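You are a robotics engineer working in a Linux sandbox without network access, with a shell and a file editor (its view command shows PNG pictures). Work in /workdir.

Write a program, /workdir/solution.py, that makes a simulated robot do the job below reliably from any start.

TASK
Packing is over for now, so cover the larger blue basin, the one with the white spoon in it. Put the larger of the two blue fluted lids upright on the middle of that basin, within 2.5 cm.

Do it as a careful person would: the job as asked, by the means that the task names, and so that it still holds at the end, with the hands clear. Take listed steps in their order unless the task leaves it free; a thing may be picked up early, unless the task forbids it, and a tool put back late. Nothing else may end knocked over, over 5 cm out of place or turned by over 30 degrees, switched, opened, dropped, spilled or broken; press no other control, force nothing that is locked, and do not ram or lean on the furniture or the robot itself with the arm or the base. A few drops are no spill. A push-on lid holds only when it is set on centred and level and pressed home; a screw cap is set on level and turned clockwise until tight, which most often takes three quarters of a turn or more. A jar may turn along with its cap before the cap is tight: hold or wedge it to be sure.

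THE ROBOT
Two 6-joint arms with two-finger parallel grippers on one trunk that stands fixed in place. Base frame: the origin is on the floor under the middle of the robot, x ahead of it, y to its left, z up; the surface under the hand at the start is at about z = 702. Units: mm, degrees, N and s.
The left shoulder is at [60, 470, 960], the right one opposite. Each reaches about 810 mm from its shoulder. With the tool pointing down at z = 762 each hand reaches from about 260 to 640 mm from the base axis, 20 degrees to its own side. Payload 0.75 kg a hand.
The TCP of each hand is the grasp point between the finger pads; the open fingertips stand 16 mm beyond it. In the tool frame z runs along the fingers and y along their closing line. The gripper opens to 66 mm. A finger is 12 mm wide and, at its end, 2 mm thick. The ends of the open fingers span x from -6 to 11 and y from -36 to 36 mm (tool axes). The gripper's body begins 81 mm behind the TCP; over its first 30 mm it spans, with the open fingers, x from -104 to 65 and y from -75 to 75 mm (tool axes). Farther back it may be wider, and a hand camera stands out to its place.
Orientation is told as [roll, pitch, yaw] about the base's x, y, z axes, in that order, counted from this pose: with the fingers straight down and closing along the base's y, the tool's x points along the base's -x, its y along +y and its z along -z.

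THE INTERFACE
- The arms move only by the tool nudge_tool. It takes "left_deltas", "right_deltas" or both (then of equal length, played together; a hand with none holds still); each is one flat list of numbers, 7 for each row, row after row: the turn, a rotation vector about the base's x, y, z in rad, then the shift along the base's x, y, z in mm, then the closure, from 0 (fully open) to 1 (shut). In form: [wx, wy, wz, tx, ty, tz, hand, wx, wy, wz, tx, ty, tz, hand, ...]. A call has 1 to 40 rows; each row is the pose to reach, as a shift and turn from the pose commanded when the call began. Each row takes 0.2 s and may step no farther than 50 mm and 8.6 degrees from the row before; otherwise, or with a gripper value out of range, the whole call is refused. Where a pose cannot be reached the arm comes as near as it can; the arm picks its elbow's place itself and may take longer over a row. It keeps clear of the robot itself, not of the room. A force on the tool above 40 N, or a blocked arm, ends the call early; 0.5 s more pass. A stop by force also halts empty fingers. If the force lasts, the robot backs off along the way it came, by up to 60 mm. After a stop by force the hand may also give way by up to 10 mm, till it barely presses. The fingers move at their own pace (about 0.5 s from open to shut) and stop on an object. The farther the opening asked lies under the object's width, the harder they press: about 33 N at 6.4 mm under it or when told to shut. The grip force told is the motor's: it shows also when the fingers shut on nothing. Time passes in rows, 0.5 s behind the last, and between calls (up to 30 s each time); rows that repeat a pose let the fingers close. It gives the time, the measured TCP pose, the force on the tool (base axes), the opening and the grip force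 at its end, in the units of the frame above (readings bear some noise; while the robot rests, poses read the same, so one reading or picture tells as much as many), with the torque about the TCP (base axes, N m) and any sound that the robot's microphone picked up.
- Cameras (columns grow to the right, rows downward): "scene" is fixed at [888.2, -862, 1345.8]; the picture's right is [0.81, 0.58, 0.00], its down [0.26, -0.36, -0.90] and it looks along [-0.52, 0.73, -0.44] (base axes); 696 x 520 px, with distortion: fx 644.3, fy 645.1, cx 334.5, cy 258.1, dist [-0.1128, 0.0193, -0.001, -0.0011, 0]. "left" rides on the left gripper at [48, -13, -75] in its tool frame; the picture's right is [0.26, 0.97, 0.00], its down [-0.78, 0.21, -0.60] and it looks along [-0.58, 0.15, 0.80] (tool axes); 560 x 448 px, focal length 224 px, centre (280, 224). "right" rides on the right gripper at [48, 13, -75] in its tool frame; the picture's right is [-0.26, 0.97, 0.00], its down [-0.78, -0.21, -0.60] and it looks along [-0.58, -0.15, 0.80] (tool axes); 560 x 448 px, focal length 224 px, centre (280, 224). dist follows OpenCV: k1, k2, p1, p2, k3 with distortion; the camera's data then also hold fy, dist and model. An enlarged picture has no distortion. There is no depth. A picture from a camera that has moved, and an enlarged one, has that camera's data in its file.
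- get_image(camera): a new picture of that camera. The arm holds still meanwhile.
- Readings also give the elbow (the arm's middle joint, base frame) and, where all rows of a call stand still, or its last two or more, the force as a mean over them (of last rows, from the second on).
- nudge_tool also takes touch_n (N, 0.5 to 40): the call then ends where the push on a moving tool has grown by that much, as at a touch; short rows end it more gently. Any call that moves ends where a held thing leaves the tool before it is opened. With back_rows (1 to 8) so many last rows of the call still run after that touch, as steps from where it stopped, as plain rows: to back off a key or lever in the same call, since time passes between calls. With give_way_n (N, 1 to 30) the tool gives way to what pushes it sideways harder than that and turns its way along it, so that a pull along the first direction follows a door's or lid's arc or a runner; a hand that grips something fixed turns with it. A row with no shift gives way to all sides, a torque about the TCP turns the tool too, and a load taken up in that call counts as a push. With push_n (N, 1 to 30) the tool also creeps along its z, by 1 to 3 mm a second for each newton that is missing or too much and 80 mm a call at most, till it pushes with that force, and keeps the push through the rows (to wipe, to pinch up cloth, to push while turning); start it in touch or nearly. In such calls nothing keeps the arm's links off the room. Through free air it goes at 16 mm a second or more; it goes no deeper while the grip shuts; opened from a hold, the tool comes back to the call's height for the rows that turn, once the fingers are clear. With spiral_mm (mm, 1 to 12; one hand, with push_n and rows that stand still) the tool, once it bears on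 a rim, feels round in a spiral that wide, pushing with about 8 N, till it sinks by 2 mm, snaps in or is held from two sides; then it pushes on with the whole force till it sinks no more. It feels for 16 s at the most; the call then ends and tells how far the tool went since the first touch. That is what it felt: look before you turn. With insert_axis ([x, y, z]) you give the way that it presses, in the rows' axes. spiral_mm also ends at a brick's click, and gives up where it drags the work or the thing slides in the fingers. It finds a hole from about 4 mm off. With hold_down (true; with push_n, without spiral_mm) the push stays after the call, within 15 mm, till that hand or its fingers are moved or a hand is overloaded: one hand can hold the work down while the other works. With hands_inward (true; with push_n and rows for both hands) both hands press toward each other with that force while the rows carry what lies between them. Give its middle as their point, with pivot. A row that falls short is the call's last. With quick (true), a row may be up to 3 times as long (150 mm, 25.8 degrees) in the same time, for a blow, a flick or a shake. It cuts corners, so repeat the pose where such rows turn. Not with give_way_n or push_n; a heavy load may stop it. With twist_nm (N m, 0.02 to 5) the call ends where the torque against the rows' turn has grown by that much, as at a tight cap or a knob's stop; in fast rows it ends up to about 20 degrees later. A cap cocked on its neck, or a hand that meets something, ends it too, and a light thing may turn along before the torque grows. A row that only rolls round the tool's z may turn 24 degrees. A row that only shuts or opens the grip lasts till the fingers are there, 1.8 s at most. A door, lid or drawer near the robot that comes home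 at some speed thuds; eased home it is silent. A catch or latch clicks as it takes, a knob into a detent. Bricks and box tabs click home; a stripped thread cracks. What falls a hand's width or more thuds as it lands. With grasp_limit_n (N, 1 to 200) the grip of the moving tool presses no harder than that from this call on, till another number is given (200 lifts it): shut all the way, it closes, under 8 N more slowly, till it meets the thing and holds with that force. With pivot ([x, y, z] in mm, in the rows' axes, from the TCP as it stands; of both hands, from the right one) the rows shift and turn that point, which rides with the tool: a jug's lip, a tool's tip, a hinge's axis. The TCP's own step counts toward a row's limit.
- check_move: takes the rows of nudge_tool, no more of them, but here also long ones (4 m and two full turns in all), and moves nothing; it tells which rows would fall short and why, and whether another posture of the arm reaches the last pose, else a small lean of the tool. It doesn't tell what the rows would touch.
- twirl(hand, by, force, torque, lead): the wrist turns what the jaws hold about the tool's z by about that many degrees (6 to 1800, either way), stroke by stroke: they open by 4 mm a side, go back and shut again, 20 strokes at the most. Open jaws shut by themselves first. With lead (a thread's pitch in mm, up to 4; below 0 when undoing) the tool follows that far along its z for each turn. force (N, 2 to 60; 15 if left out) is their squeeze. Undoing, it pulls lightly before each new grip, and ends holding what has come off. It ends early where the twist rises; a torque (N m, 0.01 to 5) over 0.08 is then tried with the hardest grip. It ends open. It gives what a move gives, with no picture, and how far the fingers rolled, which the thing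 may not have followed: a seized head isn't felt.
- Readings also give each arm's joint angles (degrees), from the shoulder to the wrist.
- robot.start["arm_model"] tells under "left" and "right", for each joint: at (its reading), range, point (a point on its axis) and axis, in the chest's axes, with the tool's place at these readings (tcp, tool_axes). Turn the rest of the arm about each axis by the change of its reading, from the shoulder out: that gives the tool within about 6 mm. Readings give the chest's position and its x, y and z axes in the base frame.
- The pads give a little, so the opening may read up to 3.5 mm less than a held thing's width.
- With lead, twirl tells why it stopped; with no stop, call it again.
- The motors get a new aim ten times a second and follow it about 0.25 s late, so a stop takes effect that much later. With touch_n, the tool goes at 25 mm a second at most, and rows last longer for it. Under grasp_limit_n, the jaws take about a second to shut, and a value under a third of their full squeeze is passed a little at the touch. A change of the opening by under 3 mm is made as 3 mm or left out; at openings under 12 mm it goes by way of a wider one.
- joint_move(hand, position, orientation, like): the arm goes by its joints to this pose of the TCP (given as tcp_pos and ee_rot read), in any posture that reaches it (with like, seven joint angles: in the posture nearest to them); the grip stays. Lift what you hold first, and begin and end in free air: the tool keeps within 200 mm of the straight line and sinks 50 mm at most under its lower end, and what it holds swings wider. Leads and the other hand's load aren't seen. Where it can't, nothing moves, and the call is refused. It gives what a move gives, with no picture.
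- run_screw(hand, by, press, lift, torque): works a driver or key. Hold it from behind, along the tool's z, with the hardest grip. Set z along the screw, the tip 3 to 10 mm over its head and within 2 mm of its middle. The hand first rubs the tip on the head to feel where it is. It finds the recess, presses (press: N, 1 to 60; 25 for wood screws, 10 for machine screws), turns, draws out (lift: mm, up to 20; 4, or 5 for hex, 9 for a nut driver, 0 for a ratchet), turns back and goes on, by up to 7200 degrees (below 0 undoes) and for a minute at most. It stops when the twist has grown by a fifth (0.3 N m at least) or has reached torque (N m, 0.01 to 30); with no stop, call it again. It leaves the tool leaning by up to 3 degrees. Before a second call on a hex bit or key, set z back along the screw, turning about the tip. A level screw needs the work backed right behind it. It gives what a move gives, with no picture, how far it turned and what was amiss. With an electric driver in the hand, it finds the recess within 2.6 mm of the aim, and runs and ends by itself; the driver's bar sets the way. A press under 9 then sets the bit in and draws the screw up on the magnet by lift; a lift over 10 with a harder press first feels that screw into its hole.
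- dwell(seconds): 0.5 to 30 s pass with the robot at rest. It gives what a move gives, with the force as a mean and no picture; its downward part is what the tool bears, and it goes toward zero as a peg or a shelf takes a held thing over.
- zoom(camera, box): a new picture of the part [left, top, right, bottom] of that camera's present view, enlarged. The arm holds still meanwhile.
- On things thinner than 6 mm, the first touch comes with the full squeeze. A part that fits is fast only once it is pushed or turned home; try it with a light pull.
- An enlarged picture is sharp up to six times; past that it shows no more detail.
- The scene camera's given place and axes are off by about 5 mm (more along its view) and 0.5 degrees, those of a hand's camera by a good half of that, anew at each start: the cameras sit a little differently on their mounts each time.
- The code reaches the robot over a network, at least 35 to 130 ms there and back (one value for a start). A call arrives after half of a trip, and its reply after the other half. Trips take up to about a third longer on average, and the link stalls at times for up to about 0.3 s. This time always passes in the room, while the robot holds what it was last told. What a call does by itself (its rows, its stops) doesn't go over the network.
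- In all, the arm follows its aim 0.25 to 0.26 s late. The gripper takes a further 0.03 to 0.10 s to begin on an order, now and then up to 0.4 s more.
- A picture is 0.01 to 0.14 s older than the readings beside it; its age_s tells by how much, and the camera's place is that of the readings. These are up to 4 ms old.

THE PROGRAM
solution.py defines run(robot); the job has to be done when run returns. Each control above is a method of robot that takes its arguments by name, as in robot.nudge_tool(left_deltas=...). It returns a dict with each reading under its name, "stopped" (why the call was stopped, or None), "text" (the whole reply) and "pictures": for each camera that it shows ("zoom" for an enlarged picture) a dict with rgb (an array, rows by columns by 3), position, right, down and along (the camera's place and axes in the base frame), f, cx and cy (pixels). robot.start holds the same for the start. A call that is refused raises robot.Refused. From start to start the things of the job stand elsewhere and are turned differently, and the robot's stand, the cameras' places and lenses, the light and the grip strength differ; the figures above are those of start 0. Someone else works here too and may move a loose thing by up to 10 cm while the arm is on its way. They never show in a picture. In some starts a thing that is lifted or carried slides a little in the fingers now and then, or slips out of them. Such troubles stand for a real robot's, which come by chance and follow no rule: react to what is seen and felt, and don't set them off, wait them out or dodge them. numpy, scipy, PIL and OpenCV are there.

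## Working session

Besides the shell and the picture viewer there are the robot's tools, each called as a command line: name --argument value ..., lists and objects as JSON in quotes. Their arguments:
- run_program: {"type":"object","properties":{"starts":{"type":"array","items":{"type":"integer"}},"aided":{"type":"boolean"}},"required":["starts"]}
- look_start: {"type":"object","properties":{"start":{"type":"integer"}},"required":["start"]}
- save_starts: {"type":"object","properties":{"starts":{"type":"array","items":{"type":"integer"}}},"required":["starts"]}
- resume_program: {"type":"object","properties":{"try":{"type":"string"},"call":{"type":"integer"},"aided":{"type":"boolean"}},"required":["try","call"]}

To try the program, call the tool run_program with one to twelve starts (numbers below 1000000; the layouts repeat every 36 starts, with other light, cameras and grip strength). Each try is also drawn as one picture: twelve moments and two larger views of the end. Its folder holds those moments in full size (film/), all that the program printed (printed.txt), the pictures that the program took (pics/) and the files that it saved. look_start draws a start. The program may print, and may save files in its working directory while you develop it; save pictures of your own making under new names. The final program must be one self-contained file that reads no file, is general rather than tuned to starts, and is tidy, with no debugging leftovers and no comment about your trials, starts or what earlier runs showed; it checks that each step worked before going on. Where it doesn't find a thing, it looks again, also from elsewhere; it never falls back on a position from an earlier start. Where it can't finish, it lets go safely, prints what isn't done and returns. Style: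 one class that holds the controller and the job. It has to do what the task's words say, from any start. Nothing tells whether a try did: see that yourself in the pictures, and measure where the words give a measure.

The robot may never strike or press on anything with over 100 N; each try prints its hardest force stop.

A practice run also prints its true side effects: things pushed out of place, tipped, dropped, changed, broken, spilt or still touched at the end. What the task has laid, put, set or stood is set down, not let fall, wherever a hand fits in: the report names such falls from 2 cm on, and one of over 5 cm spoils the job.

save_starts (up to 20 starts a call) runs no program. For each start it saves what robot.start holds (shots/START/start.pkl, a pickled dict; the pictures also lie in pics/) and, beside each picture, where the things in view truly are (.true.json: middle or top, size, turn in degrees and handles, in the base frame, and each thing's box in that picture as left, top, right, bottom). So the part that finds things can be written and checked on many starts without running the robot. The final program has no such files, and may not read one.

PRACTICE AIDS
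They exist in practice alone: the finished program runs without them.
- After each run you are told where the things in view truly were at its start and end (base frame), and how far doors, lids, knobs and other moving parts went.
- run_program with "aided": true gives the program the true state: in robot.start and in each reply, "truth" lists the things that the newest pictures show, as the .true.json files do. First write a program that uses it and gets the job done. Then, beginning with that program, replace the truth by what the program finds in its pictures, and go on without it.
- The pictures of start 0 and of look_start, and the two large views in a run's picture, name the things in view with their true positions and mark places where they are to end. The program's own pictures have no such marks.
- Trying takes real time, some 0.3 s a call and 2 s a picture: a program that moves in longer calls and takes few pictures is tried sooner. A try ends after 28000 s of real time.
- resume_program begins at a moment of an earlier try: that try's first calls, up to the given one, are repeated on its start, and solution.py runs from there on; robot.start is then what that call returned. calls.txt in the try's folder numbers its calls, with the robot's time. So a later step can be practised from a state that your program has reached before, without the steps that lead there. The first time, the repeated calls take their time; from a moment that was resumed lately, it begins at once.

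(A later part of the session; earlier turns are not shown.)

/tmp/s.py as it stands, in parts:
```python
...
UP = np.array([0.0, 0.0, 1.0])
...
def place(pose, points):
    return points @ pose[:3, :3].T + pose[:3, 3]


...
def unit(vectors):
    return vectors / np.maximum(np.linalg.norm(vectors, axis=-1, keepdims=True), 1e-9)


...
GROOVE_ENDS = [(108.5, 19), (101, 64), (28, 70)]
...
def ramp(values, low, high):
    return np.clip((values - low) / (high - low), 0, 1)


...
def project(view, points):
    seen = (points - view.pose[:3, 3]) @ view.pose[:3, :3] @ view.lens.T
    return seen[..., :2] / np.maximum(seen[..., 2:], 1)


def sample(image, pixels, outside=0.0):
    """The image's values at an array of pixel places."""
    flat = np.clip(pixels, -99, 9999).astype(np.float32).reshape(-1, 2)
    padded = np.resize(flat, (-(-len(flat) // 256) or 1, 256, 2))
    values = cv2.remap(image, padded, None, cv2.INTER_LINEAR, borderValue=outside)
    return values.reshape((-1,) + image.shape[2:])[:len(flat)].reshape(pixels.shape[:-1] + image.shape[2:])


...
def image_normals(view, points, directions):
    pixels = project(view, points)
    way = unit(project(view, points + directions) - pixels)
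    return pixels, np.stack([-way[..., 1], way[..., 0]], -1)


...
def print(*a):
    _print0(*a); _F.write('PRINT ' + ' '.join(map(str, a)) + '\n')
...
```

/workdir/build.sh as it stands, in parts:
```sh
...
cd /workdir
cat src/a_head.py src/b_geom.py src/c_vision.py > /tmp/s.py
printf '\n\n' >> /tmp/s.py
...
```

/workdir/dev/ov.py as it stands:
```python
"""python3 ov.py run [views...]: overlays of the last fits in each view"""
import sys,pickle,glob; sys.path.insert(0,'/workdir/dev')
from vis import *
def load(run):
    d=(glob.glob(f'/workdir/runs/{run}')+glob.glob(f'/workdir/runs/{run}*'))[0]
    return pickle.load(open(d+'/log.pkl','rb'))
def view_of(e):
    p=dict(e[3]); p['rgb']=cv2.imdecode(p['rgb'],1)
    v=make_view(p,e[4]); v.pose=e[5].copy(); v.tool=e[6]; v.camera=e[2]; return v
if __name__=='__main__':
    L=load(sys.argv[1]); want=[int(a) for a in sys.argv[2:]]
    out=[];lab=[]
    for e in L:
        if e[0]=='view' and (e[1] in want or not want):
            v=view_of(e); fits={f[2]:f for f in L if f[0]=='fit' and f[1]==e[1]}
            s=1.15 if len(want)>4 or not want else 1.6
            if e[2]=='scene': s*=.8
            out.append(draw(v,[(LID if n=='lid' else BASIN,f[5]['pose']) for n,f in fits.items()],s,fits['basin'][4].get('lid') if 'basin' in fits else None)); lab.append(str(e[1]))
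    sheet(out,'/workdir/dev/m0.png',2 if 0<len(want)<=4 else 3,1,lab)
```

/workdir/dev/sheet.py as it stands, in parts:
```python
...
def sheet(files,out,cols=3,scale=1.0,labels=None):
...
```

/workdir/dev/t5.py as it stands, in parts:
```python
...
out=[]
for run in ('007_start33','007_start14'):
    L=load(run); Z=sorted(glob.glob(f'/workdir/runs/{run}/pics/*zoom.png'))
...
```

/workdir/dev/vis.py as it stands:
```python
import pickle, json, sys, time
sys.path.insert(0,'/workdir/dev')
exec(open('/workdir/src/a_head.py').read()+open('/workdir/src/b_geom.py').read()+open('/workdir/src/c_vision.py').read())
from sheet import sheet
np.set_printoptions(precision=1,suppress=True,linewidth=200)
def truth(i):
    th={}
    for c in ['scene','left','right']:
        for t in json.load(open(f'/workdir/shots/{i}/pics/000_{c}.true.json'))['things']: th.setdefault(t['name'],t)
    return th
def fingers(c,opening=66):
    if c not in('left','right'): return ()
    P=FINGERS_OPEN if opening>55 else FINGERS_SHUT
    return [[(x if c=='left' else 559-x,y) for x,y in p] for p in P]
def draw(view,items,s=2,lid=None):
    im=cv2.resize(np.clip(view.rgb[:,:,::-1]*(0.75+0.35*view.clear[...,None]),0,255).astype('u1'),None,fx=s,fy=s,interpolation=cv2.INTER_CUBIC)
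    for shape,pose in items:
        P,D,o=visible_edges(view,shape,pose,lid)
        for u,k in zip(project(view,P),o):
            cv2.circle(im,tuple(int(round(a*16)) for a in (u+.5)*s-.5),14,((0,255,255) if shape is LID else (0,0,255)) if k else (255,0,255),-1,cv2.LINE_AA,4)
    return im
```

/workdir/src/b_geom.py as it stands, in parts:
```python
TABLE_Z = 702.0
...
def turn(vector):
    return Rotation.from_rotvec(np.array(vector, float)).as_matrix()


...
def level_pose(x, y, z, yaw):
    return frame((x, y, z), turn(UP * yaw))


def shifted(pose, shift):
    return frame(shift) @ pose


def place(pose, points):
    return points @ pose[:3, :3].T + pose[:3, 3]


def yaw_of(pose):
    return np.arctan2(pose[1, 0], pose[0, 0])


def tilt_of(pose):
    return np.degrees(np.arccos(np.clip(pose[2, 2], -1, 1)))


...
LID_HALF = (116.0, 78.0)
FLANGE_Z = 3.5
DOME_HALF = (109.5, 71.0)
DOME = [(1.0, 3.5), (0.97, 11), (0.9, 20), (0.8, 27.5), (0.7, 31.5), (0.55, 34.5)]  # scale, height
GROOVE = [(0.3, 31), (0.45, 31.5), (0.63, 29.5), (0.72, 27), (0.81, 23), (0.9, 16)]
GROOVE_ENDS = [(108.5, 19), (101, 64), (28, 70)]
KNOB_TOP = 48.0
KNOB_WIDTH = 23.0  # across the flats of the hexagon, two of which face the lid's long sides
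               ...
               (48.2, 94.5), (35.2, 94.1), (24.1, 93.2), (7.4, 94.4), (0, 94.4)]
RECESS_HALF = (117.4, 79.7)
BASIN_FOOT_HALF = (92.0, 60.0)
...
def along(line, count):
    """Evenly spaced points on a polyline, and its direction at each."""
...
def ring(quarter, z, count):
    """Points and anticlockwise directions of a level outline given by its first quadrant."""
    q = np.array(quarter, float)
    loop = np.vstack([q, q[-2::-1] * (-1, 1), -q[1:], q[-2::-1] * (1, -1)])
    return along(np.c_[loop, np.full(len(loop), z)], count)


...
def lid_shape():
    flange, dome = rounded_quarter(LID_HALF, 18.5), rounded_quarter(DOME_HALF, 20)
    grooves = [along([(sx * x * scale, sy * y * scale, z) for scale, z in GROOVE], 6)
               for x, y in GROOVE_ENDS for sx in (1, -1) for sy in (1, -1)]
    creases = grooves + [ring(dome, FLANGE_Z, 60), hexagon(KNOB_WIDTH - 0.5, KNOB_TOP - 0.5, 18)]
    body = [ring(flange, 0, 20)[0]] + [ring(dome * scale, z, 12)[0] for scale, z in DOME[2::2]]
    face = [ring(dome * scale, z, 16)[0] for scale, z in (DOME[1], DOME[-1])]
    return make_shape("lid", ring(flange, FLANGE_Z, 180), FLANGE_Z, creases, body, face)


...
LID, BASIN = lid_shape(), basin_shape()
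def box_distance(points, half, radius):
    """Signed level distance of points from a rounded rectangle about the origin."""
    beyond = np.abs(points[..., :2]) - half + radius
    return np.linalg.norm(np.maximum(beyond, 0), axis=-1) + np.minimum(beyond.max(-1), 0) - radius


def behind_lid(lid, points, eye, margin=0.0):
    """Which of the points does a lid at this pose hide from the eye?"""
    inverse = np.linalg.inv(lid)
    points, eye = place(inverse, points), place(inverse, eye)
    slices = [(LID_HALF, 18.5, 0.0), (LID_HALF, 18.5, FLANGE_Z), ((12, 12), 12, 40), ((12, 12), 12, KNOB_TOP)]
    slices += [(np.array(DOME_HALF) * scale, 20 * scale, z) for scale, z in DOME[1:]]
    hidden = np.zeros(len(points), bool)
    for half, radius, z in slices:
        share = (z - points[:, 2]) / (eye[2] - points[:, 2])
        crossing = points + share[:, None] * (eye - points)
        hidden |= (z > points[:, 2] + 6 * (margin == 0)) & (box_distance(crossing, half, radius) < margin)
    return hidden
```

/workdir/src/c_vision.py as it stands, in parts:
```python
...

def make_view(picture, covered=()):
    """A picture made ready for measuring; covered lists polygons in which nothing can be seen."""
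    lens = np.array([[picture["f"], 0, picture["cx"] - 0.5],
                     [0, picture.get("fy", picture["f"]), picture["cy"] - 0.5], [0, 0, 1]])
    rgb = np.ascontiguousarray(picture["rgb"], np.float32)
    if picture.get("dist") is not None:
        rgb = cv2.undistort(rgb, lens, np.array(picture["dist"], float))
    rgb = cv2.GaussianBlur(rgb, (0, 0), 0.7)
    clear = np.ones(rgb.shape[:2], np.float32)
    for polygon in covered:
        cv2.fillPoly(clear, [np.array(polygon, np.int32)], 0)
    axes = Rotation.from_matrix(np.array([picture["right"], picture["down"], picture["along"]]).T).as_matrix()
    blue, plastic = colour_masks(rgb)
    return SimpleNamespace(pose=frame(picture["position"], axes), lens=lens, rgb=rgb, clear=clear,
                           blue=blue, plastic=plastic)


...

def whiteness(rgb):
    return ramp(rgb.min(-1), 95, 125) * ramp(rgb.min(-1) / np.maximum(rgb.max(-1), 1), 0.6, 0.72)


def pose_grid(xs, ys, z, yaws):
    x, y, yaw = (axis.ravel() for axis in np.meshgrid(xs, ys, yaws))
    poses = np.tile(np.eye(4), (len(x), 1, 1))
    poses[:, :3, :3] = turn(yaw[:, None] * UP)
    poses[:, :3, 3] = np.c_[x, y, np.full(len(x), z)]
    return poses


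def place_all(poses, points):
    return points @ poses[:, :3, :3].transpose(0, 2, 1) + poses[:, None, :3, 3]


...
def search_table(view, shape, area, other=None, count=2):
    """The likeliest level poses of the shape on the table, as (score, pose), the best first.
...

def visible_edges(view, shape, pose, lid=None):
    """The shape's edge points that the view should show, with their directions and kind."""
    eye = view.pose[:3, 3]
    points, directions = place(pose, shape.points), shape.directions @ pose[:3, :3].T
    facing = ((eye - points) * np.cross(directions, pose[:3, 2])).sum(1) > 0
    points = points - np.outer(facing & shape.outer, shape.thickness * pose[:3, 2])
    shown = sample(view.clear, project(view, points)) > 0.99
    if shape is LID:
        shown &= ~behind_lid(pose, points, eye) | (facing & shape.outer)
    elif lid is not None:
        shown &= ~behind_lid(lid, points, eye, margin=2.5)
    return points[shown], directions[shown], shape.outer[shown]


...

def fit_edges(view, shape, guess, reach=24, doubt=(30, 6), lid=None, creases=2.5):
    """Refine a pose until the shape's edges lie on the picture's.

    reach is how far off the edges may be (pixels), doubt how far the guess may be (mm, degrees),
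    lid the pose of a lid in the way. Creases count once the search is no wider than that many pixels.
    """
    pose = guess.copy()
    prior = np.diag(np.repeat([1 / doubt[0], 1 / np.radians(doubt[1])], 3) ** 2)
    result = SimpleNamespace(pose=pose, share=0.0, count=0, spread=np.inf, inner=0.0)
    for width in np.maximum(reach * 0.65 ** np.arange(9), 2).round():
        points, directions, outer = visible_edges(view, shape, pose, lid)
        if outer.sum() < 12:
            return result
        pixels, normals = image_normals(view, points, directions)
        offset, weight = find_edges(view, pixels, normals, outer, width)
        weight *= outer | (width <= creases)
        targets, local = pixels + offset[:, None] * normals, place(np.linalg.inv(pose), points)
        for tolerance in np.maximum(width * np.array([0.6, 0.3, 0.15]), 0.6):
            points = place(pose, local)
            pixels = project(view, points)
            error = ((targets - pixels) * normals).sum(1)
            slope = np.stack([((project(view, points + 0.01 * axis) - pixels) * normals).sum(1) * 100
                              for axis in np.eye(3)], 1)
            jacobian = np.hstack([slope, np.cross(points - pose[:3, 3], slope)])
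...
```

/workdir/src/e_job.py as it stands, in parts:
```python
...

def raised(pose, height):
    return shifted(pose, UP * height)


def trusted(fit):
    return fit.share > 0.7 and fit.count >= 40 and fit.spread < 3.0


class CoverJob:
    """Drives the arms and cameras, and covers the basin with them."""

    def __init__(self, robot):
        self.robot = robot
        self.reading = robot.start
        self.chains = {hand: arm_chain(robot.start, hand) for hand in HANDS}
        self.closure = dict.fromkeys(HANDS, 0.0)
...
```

View /workdir/dev/m0.png

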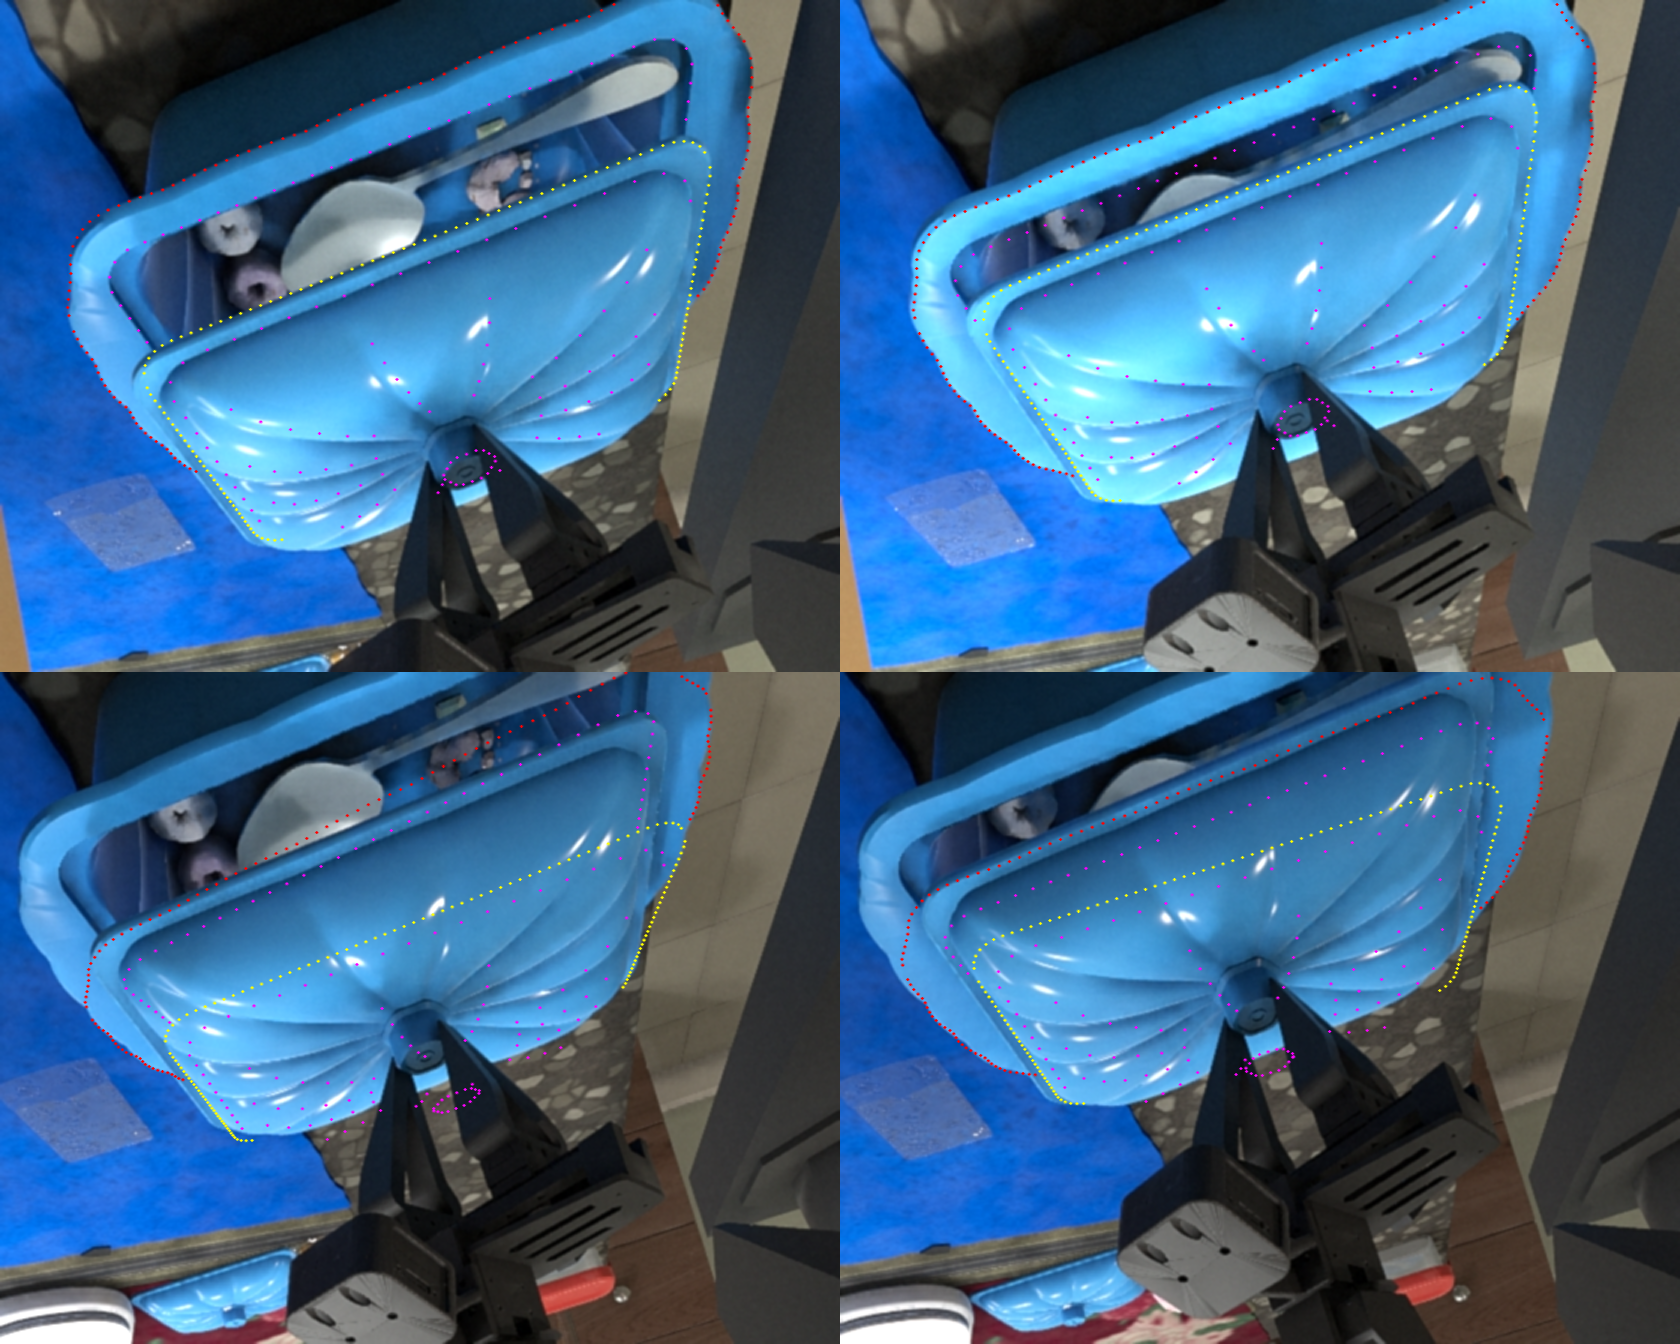

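```bash
cd /workdir/dev && cat > t6.py <<'E'
from ov import *
def edge_field(view):
    green=view.rgb[...,1]
    g=cv2.Sobel(green,cv2.CV_32F,1,0,scale=1/8)+1j*cv2.Sobel(green,cv2.CV_32F,0,1,scale=1/8)
    m=np.abs(g)
    return (g/np.maximum(m,1e-6))**2*ramp(m/(green+30),0.006,0.025)*view.clear
def knob_map(view,r0=10,r1=40):
    f=edge_field(view)*(cv2.erode(cv2.dilate(view.plastic,np.ones((5,5))),np.ones((9,9))))
    y,x=np.mgrid[-r1:r1+1,-r1:r1+1]; z=x+1j*y; r=np.abs(z)
    k=-(z/np.maximum(r,1))**2*((r>r0)&(r<r1))/np.maximum(r,1); k/=np.abs(k).sum()
    return (cv2.filter2D(f.real.astype('f4'),-1,k.real.astype('f4'))+cv2.filter2D(f.imag.astype('f4'),-1,k.imag.astype('f4')))*view.blue
out=[]
for r,k in [('007_start33',18),('007_start14',19),('007_start33',7),('007_start26',7),('007_start33',3),('007_start21',9)]:
    e=[e for e in load(r) if e[0]=='view'][k]; v=view_of(e)
    m=knob_map(v); print(r,k,m.max(),np.unravel_index(m.argmax(),m.shape))
    out+=[draw(v,[],1)[:280],cv2.applyColorMap((np.clip(m/0.4,0,1)*255).astype('u1'),cv2.COLORMAP_JET)[:280]]
sheet(out,'m0.png',4,0.85)
E
python3 t6.py
```

```text
007_start33 18 0.19702779 (np.int64(138), np.int64(385))
007_start14 19 0.19825038 (np.int64(144), np.int64(285))
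007_start33 7 0.17881978 (np.int64(137), np.int64(374))
007_start26 7 0.19492123 (np.int64(110), np.int64(283))
007_start33 3 0.17798707 (np.int64(105), np.int64(350))
007_start21 9 0.25295117 (np.int64(130), np.int64(258))
```

View /workdir/dev/m0.png

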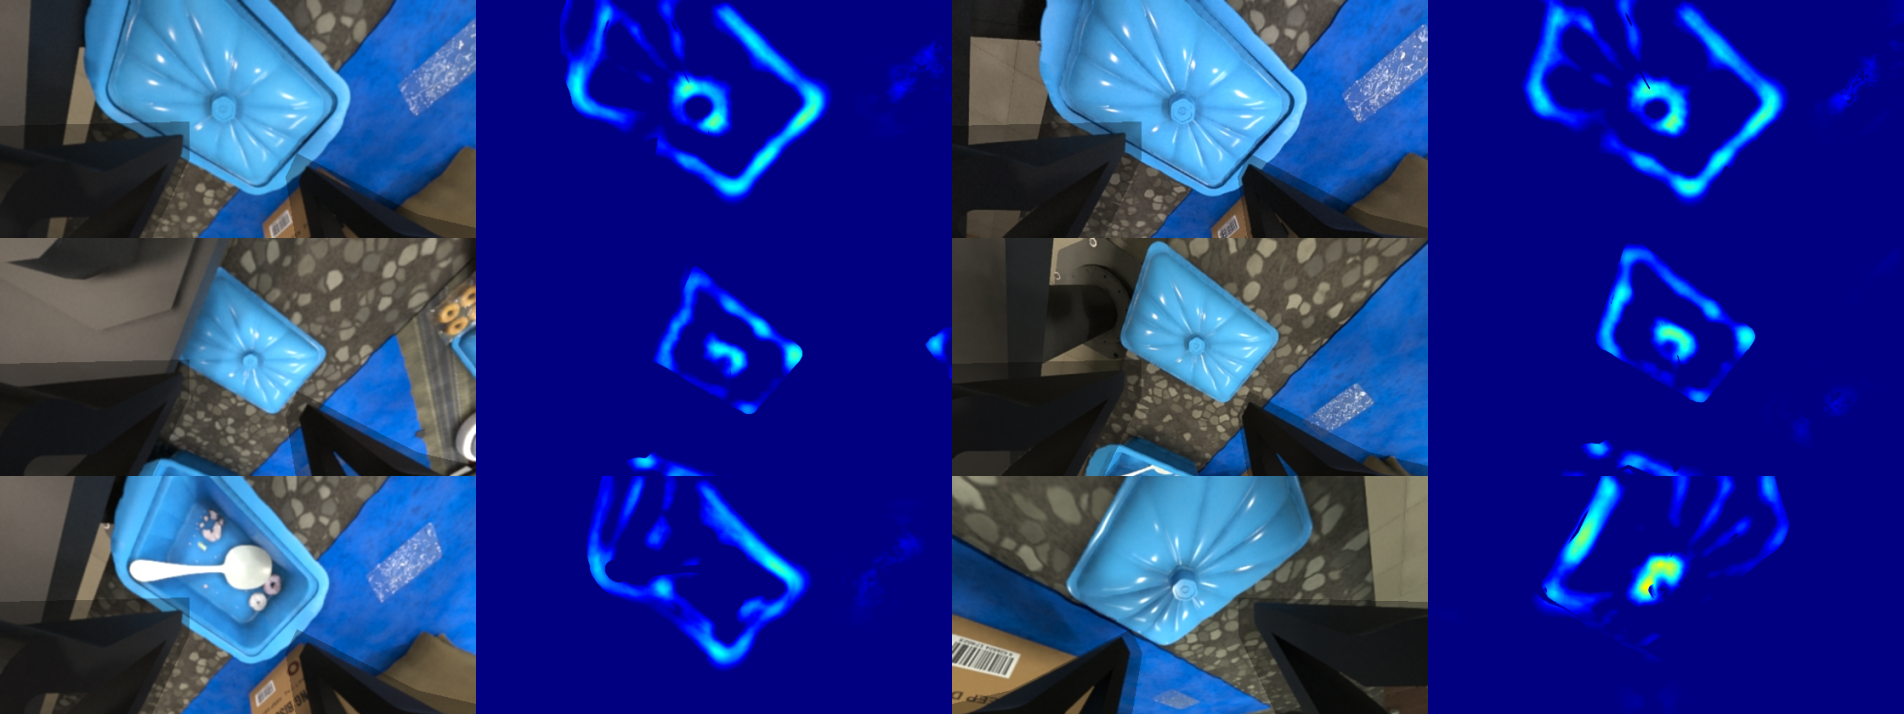

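```bash
cd /workdir/dev && cat > t6.py <<'E'
from ov import *
def edge_field(view):
    green=view.rgb[...,1]
    g=cv2.Sobel(green,cv2.CV_32F,1,0,scale=1/8)+1j*cv2.Sobel(green,cv2.CV_32F,0,1,scale=1/8)
    m=np.abs(g)
    return (g/np.maximum(m,1e-6))**2*ramp(m/(green+30),0.006,0.025)*view.clear
def conv(f,k): return cv2.filter2D(f.real.astype('f4'),-1,k.real.astype('f4'))+cv2.filter2D(f.imag.astype('f4'),-1,k.imag.astype('f4'))
def knob_map(view,px):
    r1=int(55*px)
    f=edge_field(view)*view.blue
    y,x=np.mgrid[-r1:r1+1,-r1:r1+1]; z=x+1j*y; r=np.abs(z)/px; u=z/np.maximum(np.abs(z),1)
    S=[]
    for a in np.arange(6)*np.pi/3:
        k=-u**2*((r>22)&(r<55)&((u*np.exp(-1j*a)).real>0.8))
        S.append(conv(f,k/np.abs(k).sum()))
    k=u**2*((r>9)&(r<18)); ringscore=conv(f,k/np.abs(k).sum())
    S=np.clip(np.array(S),0.01,0.3)
    return np.exp(np.log(S).mean(0))*np.clip(ringscore+0.3,0,1)*view.blue*2
out=[]
for r,k,px in [('007_start33',18,.85),('007_start14',19,.85),('007_start33',7,.7),('007_start26',7,.7),('007_start33',3,.7),('007_start21',9,1.1)]:
    e=[e for e in load(r) if e[0]=='view'][k]; v=view_of(e)
    m=knob_map(v,px); print(r,k,m.max(),np.unravel_index(m.argmax(),m.shape))
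    out+=[draw(v,[],1)[:280],cv2.applyColorMap((np.clip(m/0.4,0,1)*255).astype('u1'),cv2.COLORMAP_JET)[:280]]
sheet(out,'m0.png',4,0.7)
E
python3 t6.py
```

```text
007_start33 18 0.11046435 (np.int64(104), np.int64(400))
007_start14 19 0.15033388 (np.int64(128), np.int64(269))
007_start33 7 0.22428045 (np.int64(141), np.int64(295))
007_start26 7 0.28071243 (np.int64(124), np.int64(287))
007_start33 3 0.12680852 (np.int64(103), np.int64(362))
007_start21 9 0.20525017 (np.int64(124), np.int64(272))
```

View /workdir/dev/m0.png

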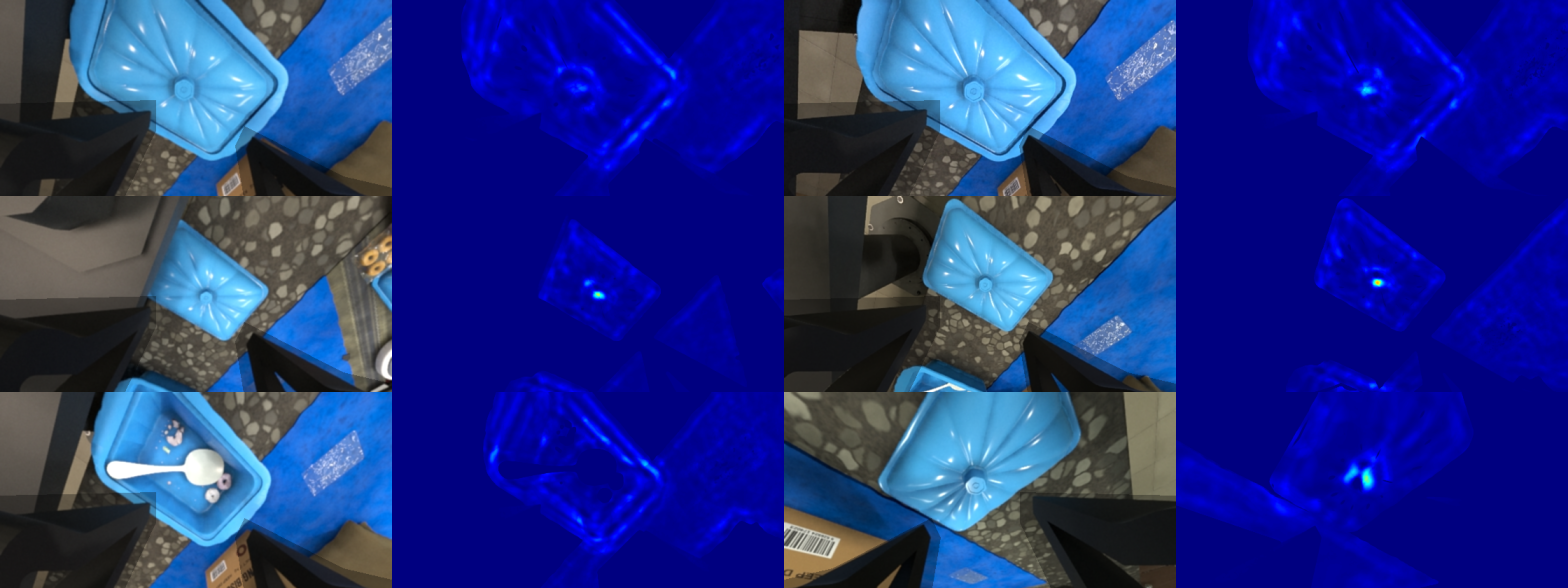

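```bash
cd /workdir/dev && python3 - <<'E'
s=open('t6.py').read()
a=s.index('def edge_field'); b=s.index('def conv')
s=s[:a]+'''def edge_field(view):
    green=np.log(cv2.GaussianBlur(view.rgb[...,1],(0,0),0.9)+30)
    xx,yy,xy=(cv2.Sobel(green,cv2.CV_32F,a,b,scale=1/4) for a,b in((2,0),(0,2),(1,1)))
    h=(xx-yy+2j*xy)*np.sign(xx+yy); m=np.abs(h)
    return h/np.maximum(m,1e-9)*ramp(m,0.002,0.008)*view.clear
'''+s[b:]
s=s.replace("*view.blue*2","*2*ramp(cv2.blur(np.maximum(view.plastic,1-view.clear),(int(100*px),)*2),0.75,0.92)").replace("0.01,0.3","0.02,0.5")
open('t6.py','w').write(s)
E
python3 t6.py
```

```text
007_start33 18 0.37279812 (np.int64(126), np.int64(263))
007_start14 19 0.4188196 (np.int64(128), np.int64(270))
007_start33 7 0.51148266 (np.int64(144), np.int64(295))
007_start26 7 0.58201665 (np.int64(125), np.int64(287))
007_start33 3 0.08094515 (np.int64(189), np.int64(334))
007_start21 9 0.36987197 (np.int64(124), np.int64(271))
```

View /workdir/dev/m0.png

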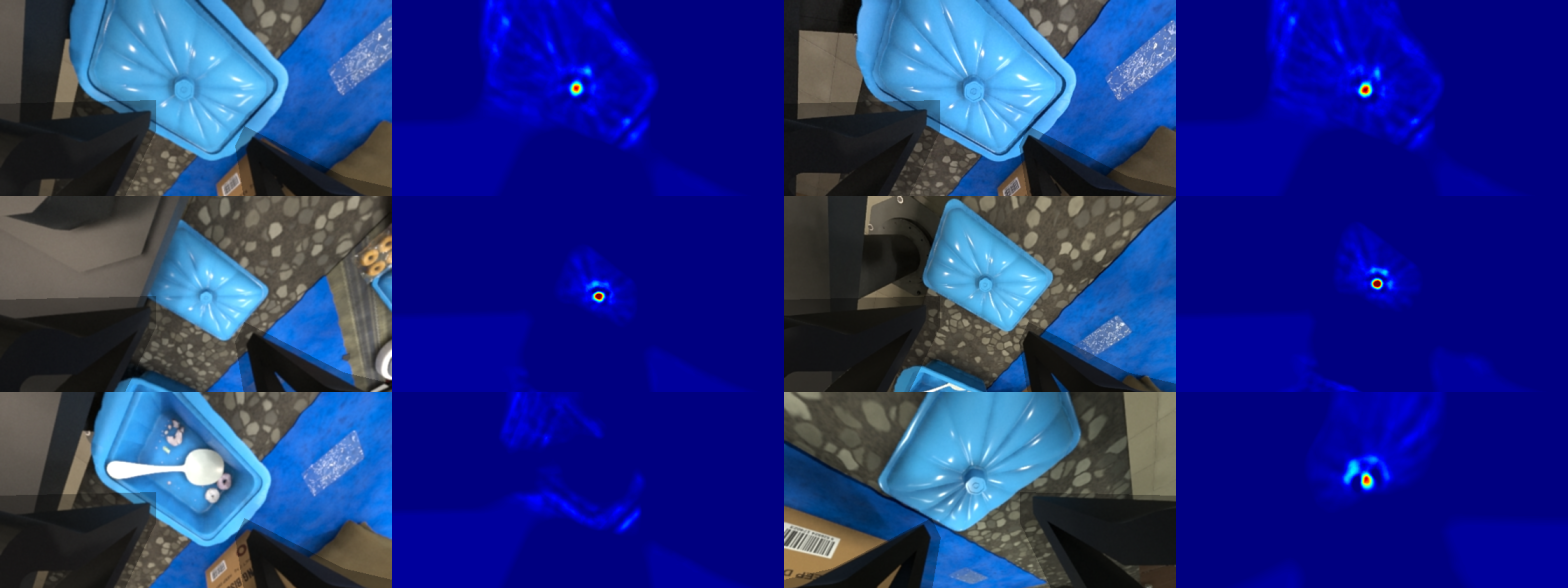

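```bash
cd /workdir/dev && cat > t7.py <<'E'
from ov import *
import os
V=[]
for d in sorted(glob.glob('/workdir/runs/00[67]*')):
    L=load(os.path.basename(d)); views={e[1]:e for e in L if e[0]=='view'}
    seen=set()
    for f in L:
        if f[0]=='fit' and f[2]=='lid' and f[5]['share']>0.93 and f[5]['count']>75 and f[1] not in seen:
            seen.add(f[1]); v=view_of(views[f[1]])
            g=np.log(cv2.GaussianBlur(v.rgb[...,1],(0,0),0.7)+30)
            H=np.dstack([cv2.Sobel(g,cv2.CV_32F,a,b,scale=1/4) for a,b in((2,0),(0,2),(1,1))])*v.clear[...,None]
            V.append((v,f[5]['pose'],H))
print(len(V))
def resp(P,D):
    tot=np.zeros(P.shape[:-1]); n=np.zeros(P.shape[:-1])
    for v,pose,H in V:
        for sx in(1,-1):
            for sy in(1,-1):
                S=np.array([sx,sy,1]); px,nn=image_normals(v,place(pose,P*S),(D*S)@pose[:3,:3].T)
                h=sample(H,px); c=h[...,0]*nn[...,0]**2+h[...,1]*nn[...,1]**2+2*h[...,2]*nn[...,0]*nn[...,1]
                tot+=np.clip(c,-.008,.008); n+=sample(v.clear,px)
    return tot/np.maximum(n,1)*1000
for ex,ey in GROOVE_ENDS:
    out=[]
    for s in (0.25,0.35,0.45,0.55,0.65,0.75,0.83,0.9):
        d=unit(np.array([ex,ey,0.])); lat=np.array([-d[1],d[0],0])
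        a,z=np.meshgrid(np.arange(-8,8.1,.5),np.arange(8,38,.5))
        P=np.array([ex,ey,0])*s+a[...,None]*lat+z[...,None]*UP
        r=sum(resp(P+k*d,d+0*P) for k in(-2,2))/2; i=np.unravel_index(r.argmax(),r.shape)
        print((ex,ey),s,P[i],'lat',a[i],round(r[i],2))
# dome hull by carving
r_,z_=None,None
for name,dirs in (('x',[(1,0)]),('y',[(0,1)]),('diag',[(109.5/130.5,71/130.5)])):
    d=np.array(dirs[0]+(0,)); rr,zz=np.meshgrid(np.arange(20,135,1.),np.arange(4,45,.5))
    P=rr[...,None]*d+zz[...,None]*UP; bad=np.zeros(rr.shape)
    for v,pose,H in V:
        for sx in(1,-1):
            for sy in(1,-1):
                px=project(v,place(pose,P*np.array([sx,sy,1])))
                bad+=(sample(v.blue,px,1)<0.3)&(sample(v.clear,px)>0.99)&(sample(v.rgb,px).min(-1)<150)
    print(name,[(int(z),int(rr[0][np.argmax(np.r_[bad[k]>=2,True][:len(rr[0])])])) for k,z in enumerate(zz[:,0]) if z%3==0])
E
python3 t7.py
```

```text
31
(108.5, 19) 0.25 [27.2  4.3 32.5] lat -0.5 5.37
(108.5, 19) 0.35 [37.9  7.1 31.5] lat 0.5 6.35
(108.5, 19) 0.45 [48.7  9.  32. ] lat 0.5 5.95
(108.5, 19) 0.55 [59.2 12.9 28.5] lat 2.5 5.35
(108.5, 19) 0.65 [70.1 14.8 30. ] lat 2.5 6.02
(108.5, 19) 0.75 [80.9 16.7 28. ] lat 2.5 6.05
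(108.5, 19) 0.83 [89.5 18.7 22.5] lat 3.0 4.69
(108.5, 19) 0.9 [97.1 20.1 18. ] lat 3.0 3.42
(101, 64) 0.25 [25.  16.4 31.5] lat 0.5 5.96
(101, 64) 0.35 [35.1 22.8 32.5] lat 0.5 6.15
(101, 64) 0.45 [44.9 29.6 32.5] lat 1.0 5.63
(101, 64) 0.55 [55.  36.  31.5] lat 1.0 5.01
(101, 64) 0.65 [66.2 40.8 29.5] lat -1.0 5.07
(101, 64) 0.75 [76.6 46.7 26.5] lat -1.5 4.11
(101, 64) 0.83 [84.6 51.9 21.5] lat -1.5 3.12
(101, 64) 0.9 [91.4 56.8 20. ] lat -1.0 2.1
(28, 70) 0.25 [11.6 15.6 25.5] lat -5.0 2.73
(28, 70) 0.35 [ 9.3 24.7 37.5] lat 0.5 3.83
(28, 70) 0.45 [13.1 31.3 37. ] lat -0.5 3.62
(28, 70) 0.55 [17.7 37.6 32. ] lat -2.5 5.03
(28, 70) 0.65 [21.4 44.2 29. ] lat -3.5 4.85
(28, 70) 0.75 [24.2 51.2 27. ] lat -3.5 4.24
(28, 70) 0.83 [26.5 56.8 26. ] lat -3.5 3.35
(28, 70) 0.9 [29.8 61.1 15.5] lat -5.0 2.68
x [(6, 108), (9, 107), (12, 82), (15, 74), (18, 72), (21, 71), (24, 74), (27, 70), (30, 71), (33, 74), (36, 70), (39, 70), (42, 77)]
y [(6, 78), (9, 75), (12, 73), (15, 71), (18, 69), (21, 67), (24, 64), (27, 60), (30, 57), (33, 54), (36, 50), (39, 47), (42, 44)]
diag [(6, 128), (9, 124), (12, 120), (15, 116), (18, 112), (21, 108), (24, 104), (27, 99), (30, 95), (33, 90), (36, 86), (39, 81), (42, 77)]
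```

```bash
cd /workdir && python3 - <<'E'
p='src/b_geom.py'; s=open(p).read()
a=s.index("GROOVE = ["); b=s.index("KNOB_TOP =")
s=s[:a]+'''GROOVES = [[(27, 4.5, 32), (49, 9.5, 32), (70, 14.8, 29.5), (81, 16.8, 27), (97, 20.1, 18)],
           [(22, 14.3, 32), (45, 29.4, 32.3), (66, 41, 29.3), (76.6, 46.7, 26.3), (91.4, 56.5, 18)],
           [(10.5, 24, 32), (17.7, 37.6, 31.5), (24.2, 51.2, 27), (28.5, 59, 21)]]
'''+s[b:]
s=s.replace('''    grooves = [along([(sx * x * scale, sy * y * scale, z) for scale, z in GROOVE], 6)
               for x, y in GROOVE_ENDS for sx in (1, -1) for sy in (1, -1)]
''','''    grooves = [along(np.array(line) * (sx, sy, 1), 6) for line in GROOVES for sx in (1, -1) for sy in (1, -1)]
''')
s=s.replace("RECESS_HALF = (117.4, 79.7)","RIM_HALF = (146.3, 94.5)\nRECESS_HALF = (117.4, 79.7)")
a=s.index("def behind_lid")
s=s[:a]+'''def beside_basin(basin, points):
    """How far outside the basin's rim the points are, seen from above."""
    return box_distance(place(np.linalg.inv(basin), points), RIM_HALF, 42)


def behind_lid(lid, points, eye, rise=0.0):
    """Which of the points do those parts of a lid hide, or nearly hide, that rise so far above them?"""
    inverse = np.linalg.inv(lid)
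    points, eye = place(inverse, points), place(inverse, eye)
    slices = [(LID_HALF, 18.5, 0.0), (LID_HALF, 18.5, FLANGE_Z), ((11, 11), 11, 40), ((11, 11), 11, KNOB_TOP)]
    slices += [(np.array(DOME_HALF) * scale, 20 * scale, z) for scale, z in DOME[1:]]
    hidden = np.zeros(len(points), bool)
    for half, radius, z in slices:
        crossing = points + ((z - points[:, 2]) / (eye[2] - points[:, 2]))[:, None] * (eye - points)
        hidden |= (z > points[:, 2] + rise) & (box_distance(crossing, half, radius) < 2.5)
    return hidden
'''
s=s.replace('''def place(pose, points):''','''def raised(pose, height):
    return shifted(pose, UP * height)


def aligned(pose, yaw):
    """Of a thing's two like poses, half a turn apart, the one nearer to this yaw."""
    return pose if np.cos(yaw_of(pose) - yaw) >= 0 else pose @ level_pose(0, 0, 0, np.pi)


def distance_between(one, other):
    """How far apart two poses are, seen from above."""
    return np.linalg.norm(one[:2, 3] - other[:2, 3])


def place(pose, points):''')
open(p,'w').write(s)

p='src/c_vision.py'; s=open(p).read()
s=s.replace("~behind_lid(pose, points, eye) |","~behind_lid(pose, points, eye, rise=7) |").replace("behind_lid(lid, points, eye, margin=2.5)","behind_lid(lid, points, eye)")
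s=s.replace("doubt=(30, 6), lid=None","doubt=(30, 30, 6, 6), lid=None")
s=s.replace('''    reach is how far off the edges may be (pixels), doubt how far the guess may be (mm, degrees),
    lid the pose of a lid in the way. Creases count once the search is no wider than that many pixels.
''','''    reach is how far off the edges may be (pixels), doubt how far off the guess may be (mm aside, mm in
    height, degrees of tilt and of yaw), lid the pose of a lid in the way. The result tells the share and
    count of the outline's points that agree, the share of the creases' (inner), and the spread in mm.
''')
s=s.replace(", lid=None, creases=2.5):",", lid=None):").replace("(width <= creases)","(width <= 3)")
s=s.replace("prior = np.diag(np.repeat([1 / doubt[0], 1 / np.radians(doubt[1])], 3) ** 2)","prior = np.diag(np.r_[doubt[:2], np.radians(doubt[2:])][[0, 0, 1, 2, 2, 3]] ** -2.0)")
s=s.replace('''def make_view(''','''def fine_lines(rgb):
    """Thin lines and edges as two channels: cosine and sine of twice their normal's angle, times 0 to 1."""
    shade = np.log(cv2.GaussianBlur(rgb[..., 1], (0, 0), 0.9) + 30)
    xx, yy, xy = (cv2.Sobel(shade, cv2.CV_32F, dx, dy, scale=0.25) for dx, dy in ((2, 0), (0, 2), (1, 1)))
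    bend = np.dstack([xx - yy, 2 * xy]) * np.sign(xx + yy)[..., None]
    return unit(bend) * ramp(np.linalg.norm(bend, axis=2, keepdims=True), 0.002, 0.008)


def doubled(directions):
    x, y = directions[..., 0], directions[..., 1]
    return np.stack([x * x - y * y, 2 * x * y], -1)


def make_view(''')
s=s.replace("blue=blue, plastic=plastic)","blue=blue, plastic=plastic, lines=fine_lines(rgb) * clear[..., None])")
s+='''

def find_on_table(view, shape, guess, lid=None):
    """Fit a thing that stands on the table at the guess, or failing that within 13 cm of it."""
    x, y = guess[:2, 3]
    fits = [fit_edges(view, shape, guess, lid=lid)]
    if fits[0].share < 0.9 or fits[0].spread > 3:
        nearby = search_table(view, shape, (x - 130, x + 130, y - 130, y + 130), None if lid is None else (LID, lid))
        fits += [fit_edges(view, shape, pose, reach, lid=lid) for _, pose in nearby for reach in (8, 20)]
    fits = [fit for fit in fits if fit.share > 0.45 and fit.count >= 55 and fit.spread < 4 and tilt_of(fit.pose) < 11
            and abs(fit.pose[2, 3] - TABLE_Z) < 30 and (shape is BASIN or fit.inner > 0.4)]
    return aligned(max(fits, key=agreement).pose, yaw_of(guess)) if fits else None


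def agreement(fit):
    return fit.count * (0.5 + fit.inner)


def holds_spoon(view, basin):
    x, y = np.meshgrid(np.arange(-100, 101, 4), np.arange(-64, 65, 4))
    red, _, blue = sample(view.rgb, project(view, place(basin, np.dstack([x, y, 0 * x + 45])))).transpose(2, 0, 1)
    return np.mean((red > 0.65 * blue) & (red > 0.6 * np.median(blue))) > 0.03


def knob_spots(view, distance):
    """The picture's likeliest places for a lid's knob at about this distance: grooves run out from a ring."""
    scale = view.lens[0, 0] / distance
    offsets = np.dstack(np.meshgrid(*2 * [np.arange(-int(55 * scale), int(55 * scale) + 1)]))
    radius, outward = np.linalg.norm(offsets, axis=2) / scale, unit(offsets)

    def roundness(region):
        kernel = (doubled(outward) * region[..., None] / region.sum()).astype(np.float32)
        return sum(cv2.filter2D(view.lines[..., k] * view.blue, -1, kernel[..., k]) for k in (0, 1))

    rays = [-roundness((radius > 22) & (radius < 55) & (outward @ (np.cos(angle), np.sin(angle)) > 0.8))
            for angle in np.radians(np.arange(0, 360, 60))]
    score = np.exp(np.log(np.clip(rays, 0.02, 0.5)).mean(0)) * (roundness((radius > 9) & (radius < 18)) + 0.3)
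    score *= ramp(cv2.blur(np.maximum(view.plastic, 1 - view.clear), 2 * (int(80 * scale),)), 0.6, 0.85)
    rows, columns = np.nonzero((score == cv2.dilate(score, np.ones((9, 9)))) & (score > max(0.04, 0.5 * score.max())))
    order = np.argsort(-score[rows, columns])[:3]
    return np.c_[columns[order], rows[order]]


def line_scores(view, poses, blur):
    """How well the lid's outline and grooves run along the picture's lines, for each pose."""
    lines = cv2.GaussianBlur(view.lines * cv2.dilate(view.plastic, np.ones((5, 5)))[..., None], (0, 0), blur)
    chosen = np.r_[np.flatnonzero(LID.outer)[::4], np.flatnonzero(~LID.outer)[::2]]
    scores = []
    for part in np.array_split(poses.astype(np.float32), len(poses) // 3000 + 1):
        pixels, ahead = (project(view, place_all(part, LID.points[chosen] + step * LID.directions[chosen]))
                         for step in (0, 1))
        scores.append(-(sample(lines, pixels) * doubled(unit(ahead - pixels))).sum(2).mean(1))
    return np.concatenate(scores)


def best_lid_fit(view, poses, blur, tries, doubt):
    """Fit the lid from the best of many poses. This also tells blue from blue, where it lies on the basin."""
    scores, fits = line_scores(view, poses, blur), []
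    corners = place_all(poses, LID.body[2:20:5])
    for _ in range(tries):
        best = scores.argmax()
        fits.append(fit_edges(view, LID, poses[best], 2 + 2 * blur, doubt))
        scores[np.linalg.norm(corners - corners[best], axis=2).max(1) < 6 * blur] = -1
    return max(fits, key=agreement)


def find_lid_by_knob(view):
    """Find a lid that may lie aslant, on the basin or against it."""
    eye = view.pose[:3, 3]
    tilts = [(x, y, 0) for x in range(-48, 49, 8) for y in range(-48, 49, 8) if np.hypot(x, y) < 50]
    axes = (turn(np.radians(tilts))[:, None] @ turn(np.radians(np.arange(0, 180, 5))[:, None] * UP)).reshape(-1, 3, 3)
    fits = []
    for spot in knob_spots(view, 1.05 * (eye[2] - TABLE_Z - 95)):
        ray = view.pose[:3, :3] @ np.linalg.solve(view.lens, np.r_[spot, 1])
        knobs = eye + ray * ((TABLE_Z + np.arange(45, 150, 12) - eye[2]) / ray[2])[:, None]
        poses = np.tile(np.eye(4), (len(knobs), len(axes), 1, 1))
        poses[..., :3, :3], poses[..., :3, 3] = axes, knobs[:, None] - (KNOB_TOP - 3) * axes[:, :, 2]
        poses = poses.reshape(-1, 4, 4)
        poses = poses[place_all(poses, LID.body[:20:2])[..., 2].min(1) > TABLE_Z - 20]
        poses = poses[sample(view.blue, project(view, place_all(poses, LID.face[:16])), 1).mean(1) > 0.6]
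        if len(poses):
            fits.append(best_lid_fit(view, poses, 2.0, 12, (30, 30, 10, 10)))
    fits = [fit for fit in fits if fit.share > 0.5 and fit.count >= 55 and fit.inner > 0.4
            and place(fit.pose, LID.body)[:, 2].min() > TABLE_Z - 25]
    return max(fits, key=agreement).pose if fits else None


def follow_lid(view, guess, span, doubt):
    """Fit the lid where it is known to be within span (mm aside, mm in height) of the guess."""
    aside, up = (np.linspace(-size, size, 2 * int(size / 1.5) + 1) for size in span)
    poses = np.array([shifted(guess, (x, y, z)) for x in aside for y in aside for z in up])
    return best_lid_fit(view, poses, 2.0, 3, doubt)
'''
a=s.index("def whiteness"); b=s.index("def pose_grid"); s=s[:a]+s[b:]
open(p,'w').write(s)
E
cd dev && cat > t8.py <<'E'
from ov import *
import os
def show(p): return None if p is None else f'{p[:3,3]} yaw {np.degrees(yaw_of(p)):.1f} tilt {tilt_of(p):.1f}'
for r,k in [('007_start33',18),('007_start14',19),('007_start33',7),('007_start26',7),('007_start33',3),('007_start21',8),('007_start0',8)]:
    L=load(r); e=[e for e in L if e[0]=='view'][k]; v=view_of(e)
    t=time.time(); p=find_lid_by_knob(v); t=time.time()-t
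    print(r,k,show(p),f'{t:.1f}s',[show(f[5]['pose']) for f in L if f[0]=='fit' and f[1]==k and f[2]=='lid'][:1])
    if p is not None: f=fit_edges(v,LID,p,3); print('    ',f.share,f.count,f.inner)
for d in sorted(glob.glob('/workdir/runs/00[67]*')):
    L=load(os.path.basename(d)); views={e[1]:e for e in L if e[0]=='view'}
    for f in L:
        if f[0]=='fit' and f[2]=='basin' and f[1]==3: print(d[-12:],holds_spoon(view_of(views[3]),f[5]['pose']),end=' ')
E
python3 t8.py
```

```text
007_start33 18 [320.8  57.4 785.4] yaw 4.1 tilt 4.5 3.5s ['[323.9  58.5 788.9] yaw 3.0 tilt 1.9']
     0.7894736842105263 105 0.42857142857142855
007_start14 19 [372.9  69.3 788.6] yaw 1.3 tilt 3.4 3.4s ['[373.3  68.3 785.4] yaw 1.2 tilt 4.3']
     0.8661417322834646 110 0.43023255813953487
007_start33 7 None 2.9s ['[284.8 404.  705.5] yaw 3.1 tilt 1.8']
007_start26 7 [375.5 247.6 699.8] yaw 178.3 tilt 3.4 2.9s ['[375.6 247.6 699.8] yaw -1.7 tilt 3.3']
     0.9944444444444445 179 0.4222222222222222
007_start33 3 None 7.9s []
007_start21 8 [373.8  90.6 708.7] yaw 1.5 tilt 2.7 3.2s ['[373.7  90.6 708.8] yaw 1.4 tilt 2.7']
     0.98 147 0.42452830188679247
007_start0 8 None 2.5s ['[332.7 134.6 703. ] yaw 0.2 tilt 1.1']
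s/006_start9 True s/007_start0 True s/007_start0 True /007_start11 True /007_start14 True /007_start14 True /007_start21 True /007_start26 True s/007_start3 True /007_start33 True s/007_start7 True s/007_start7 True 
```

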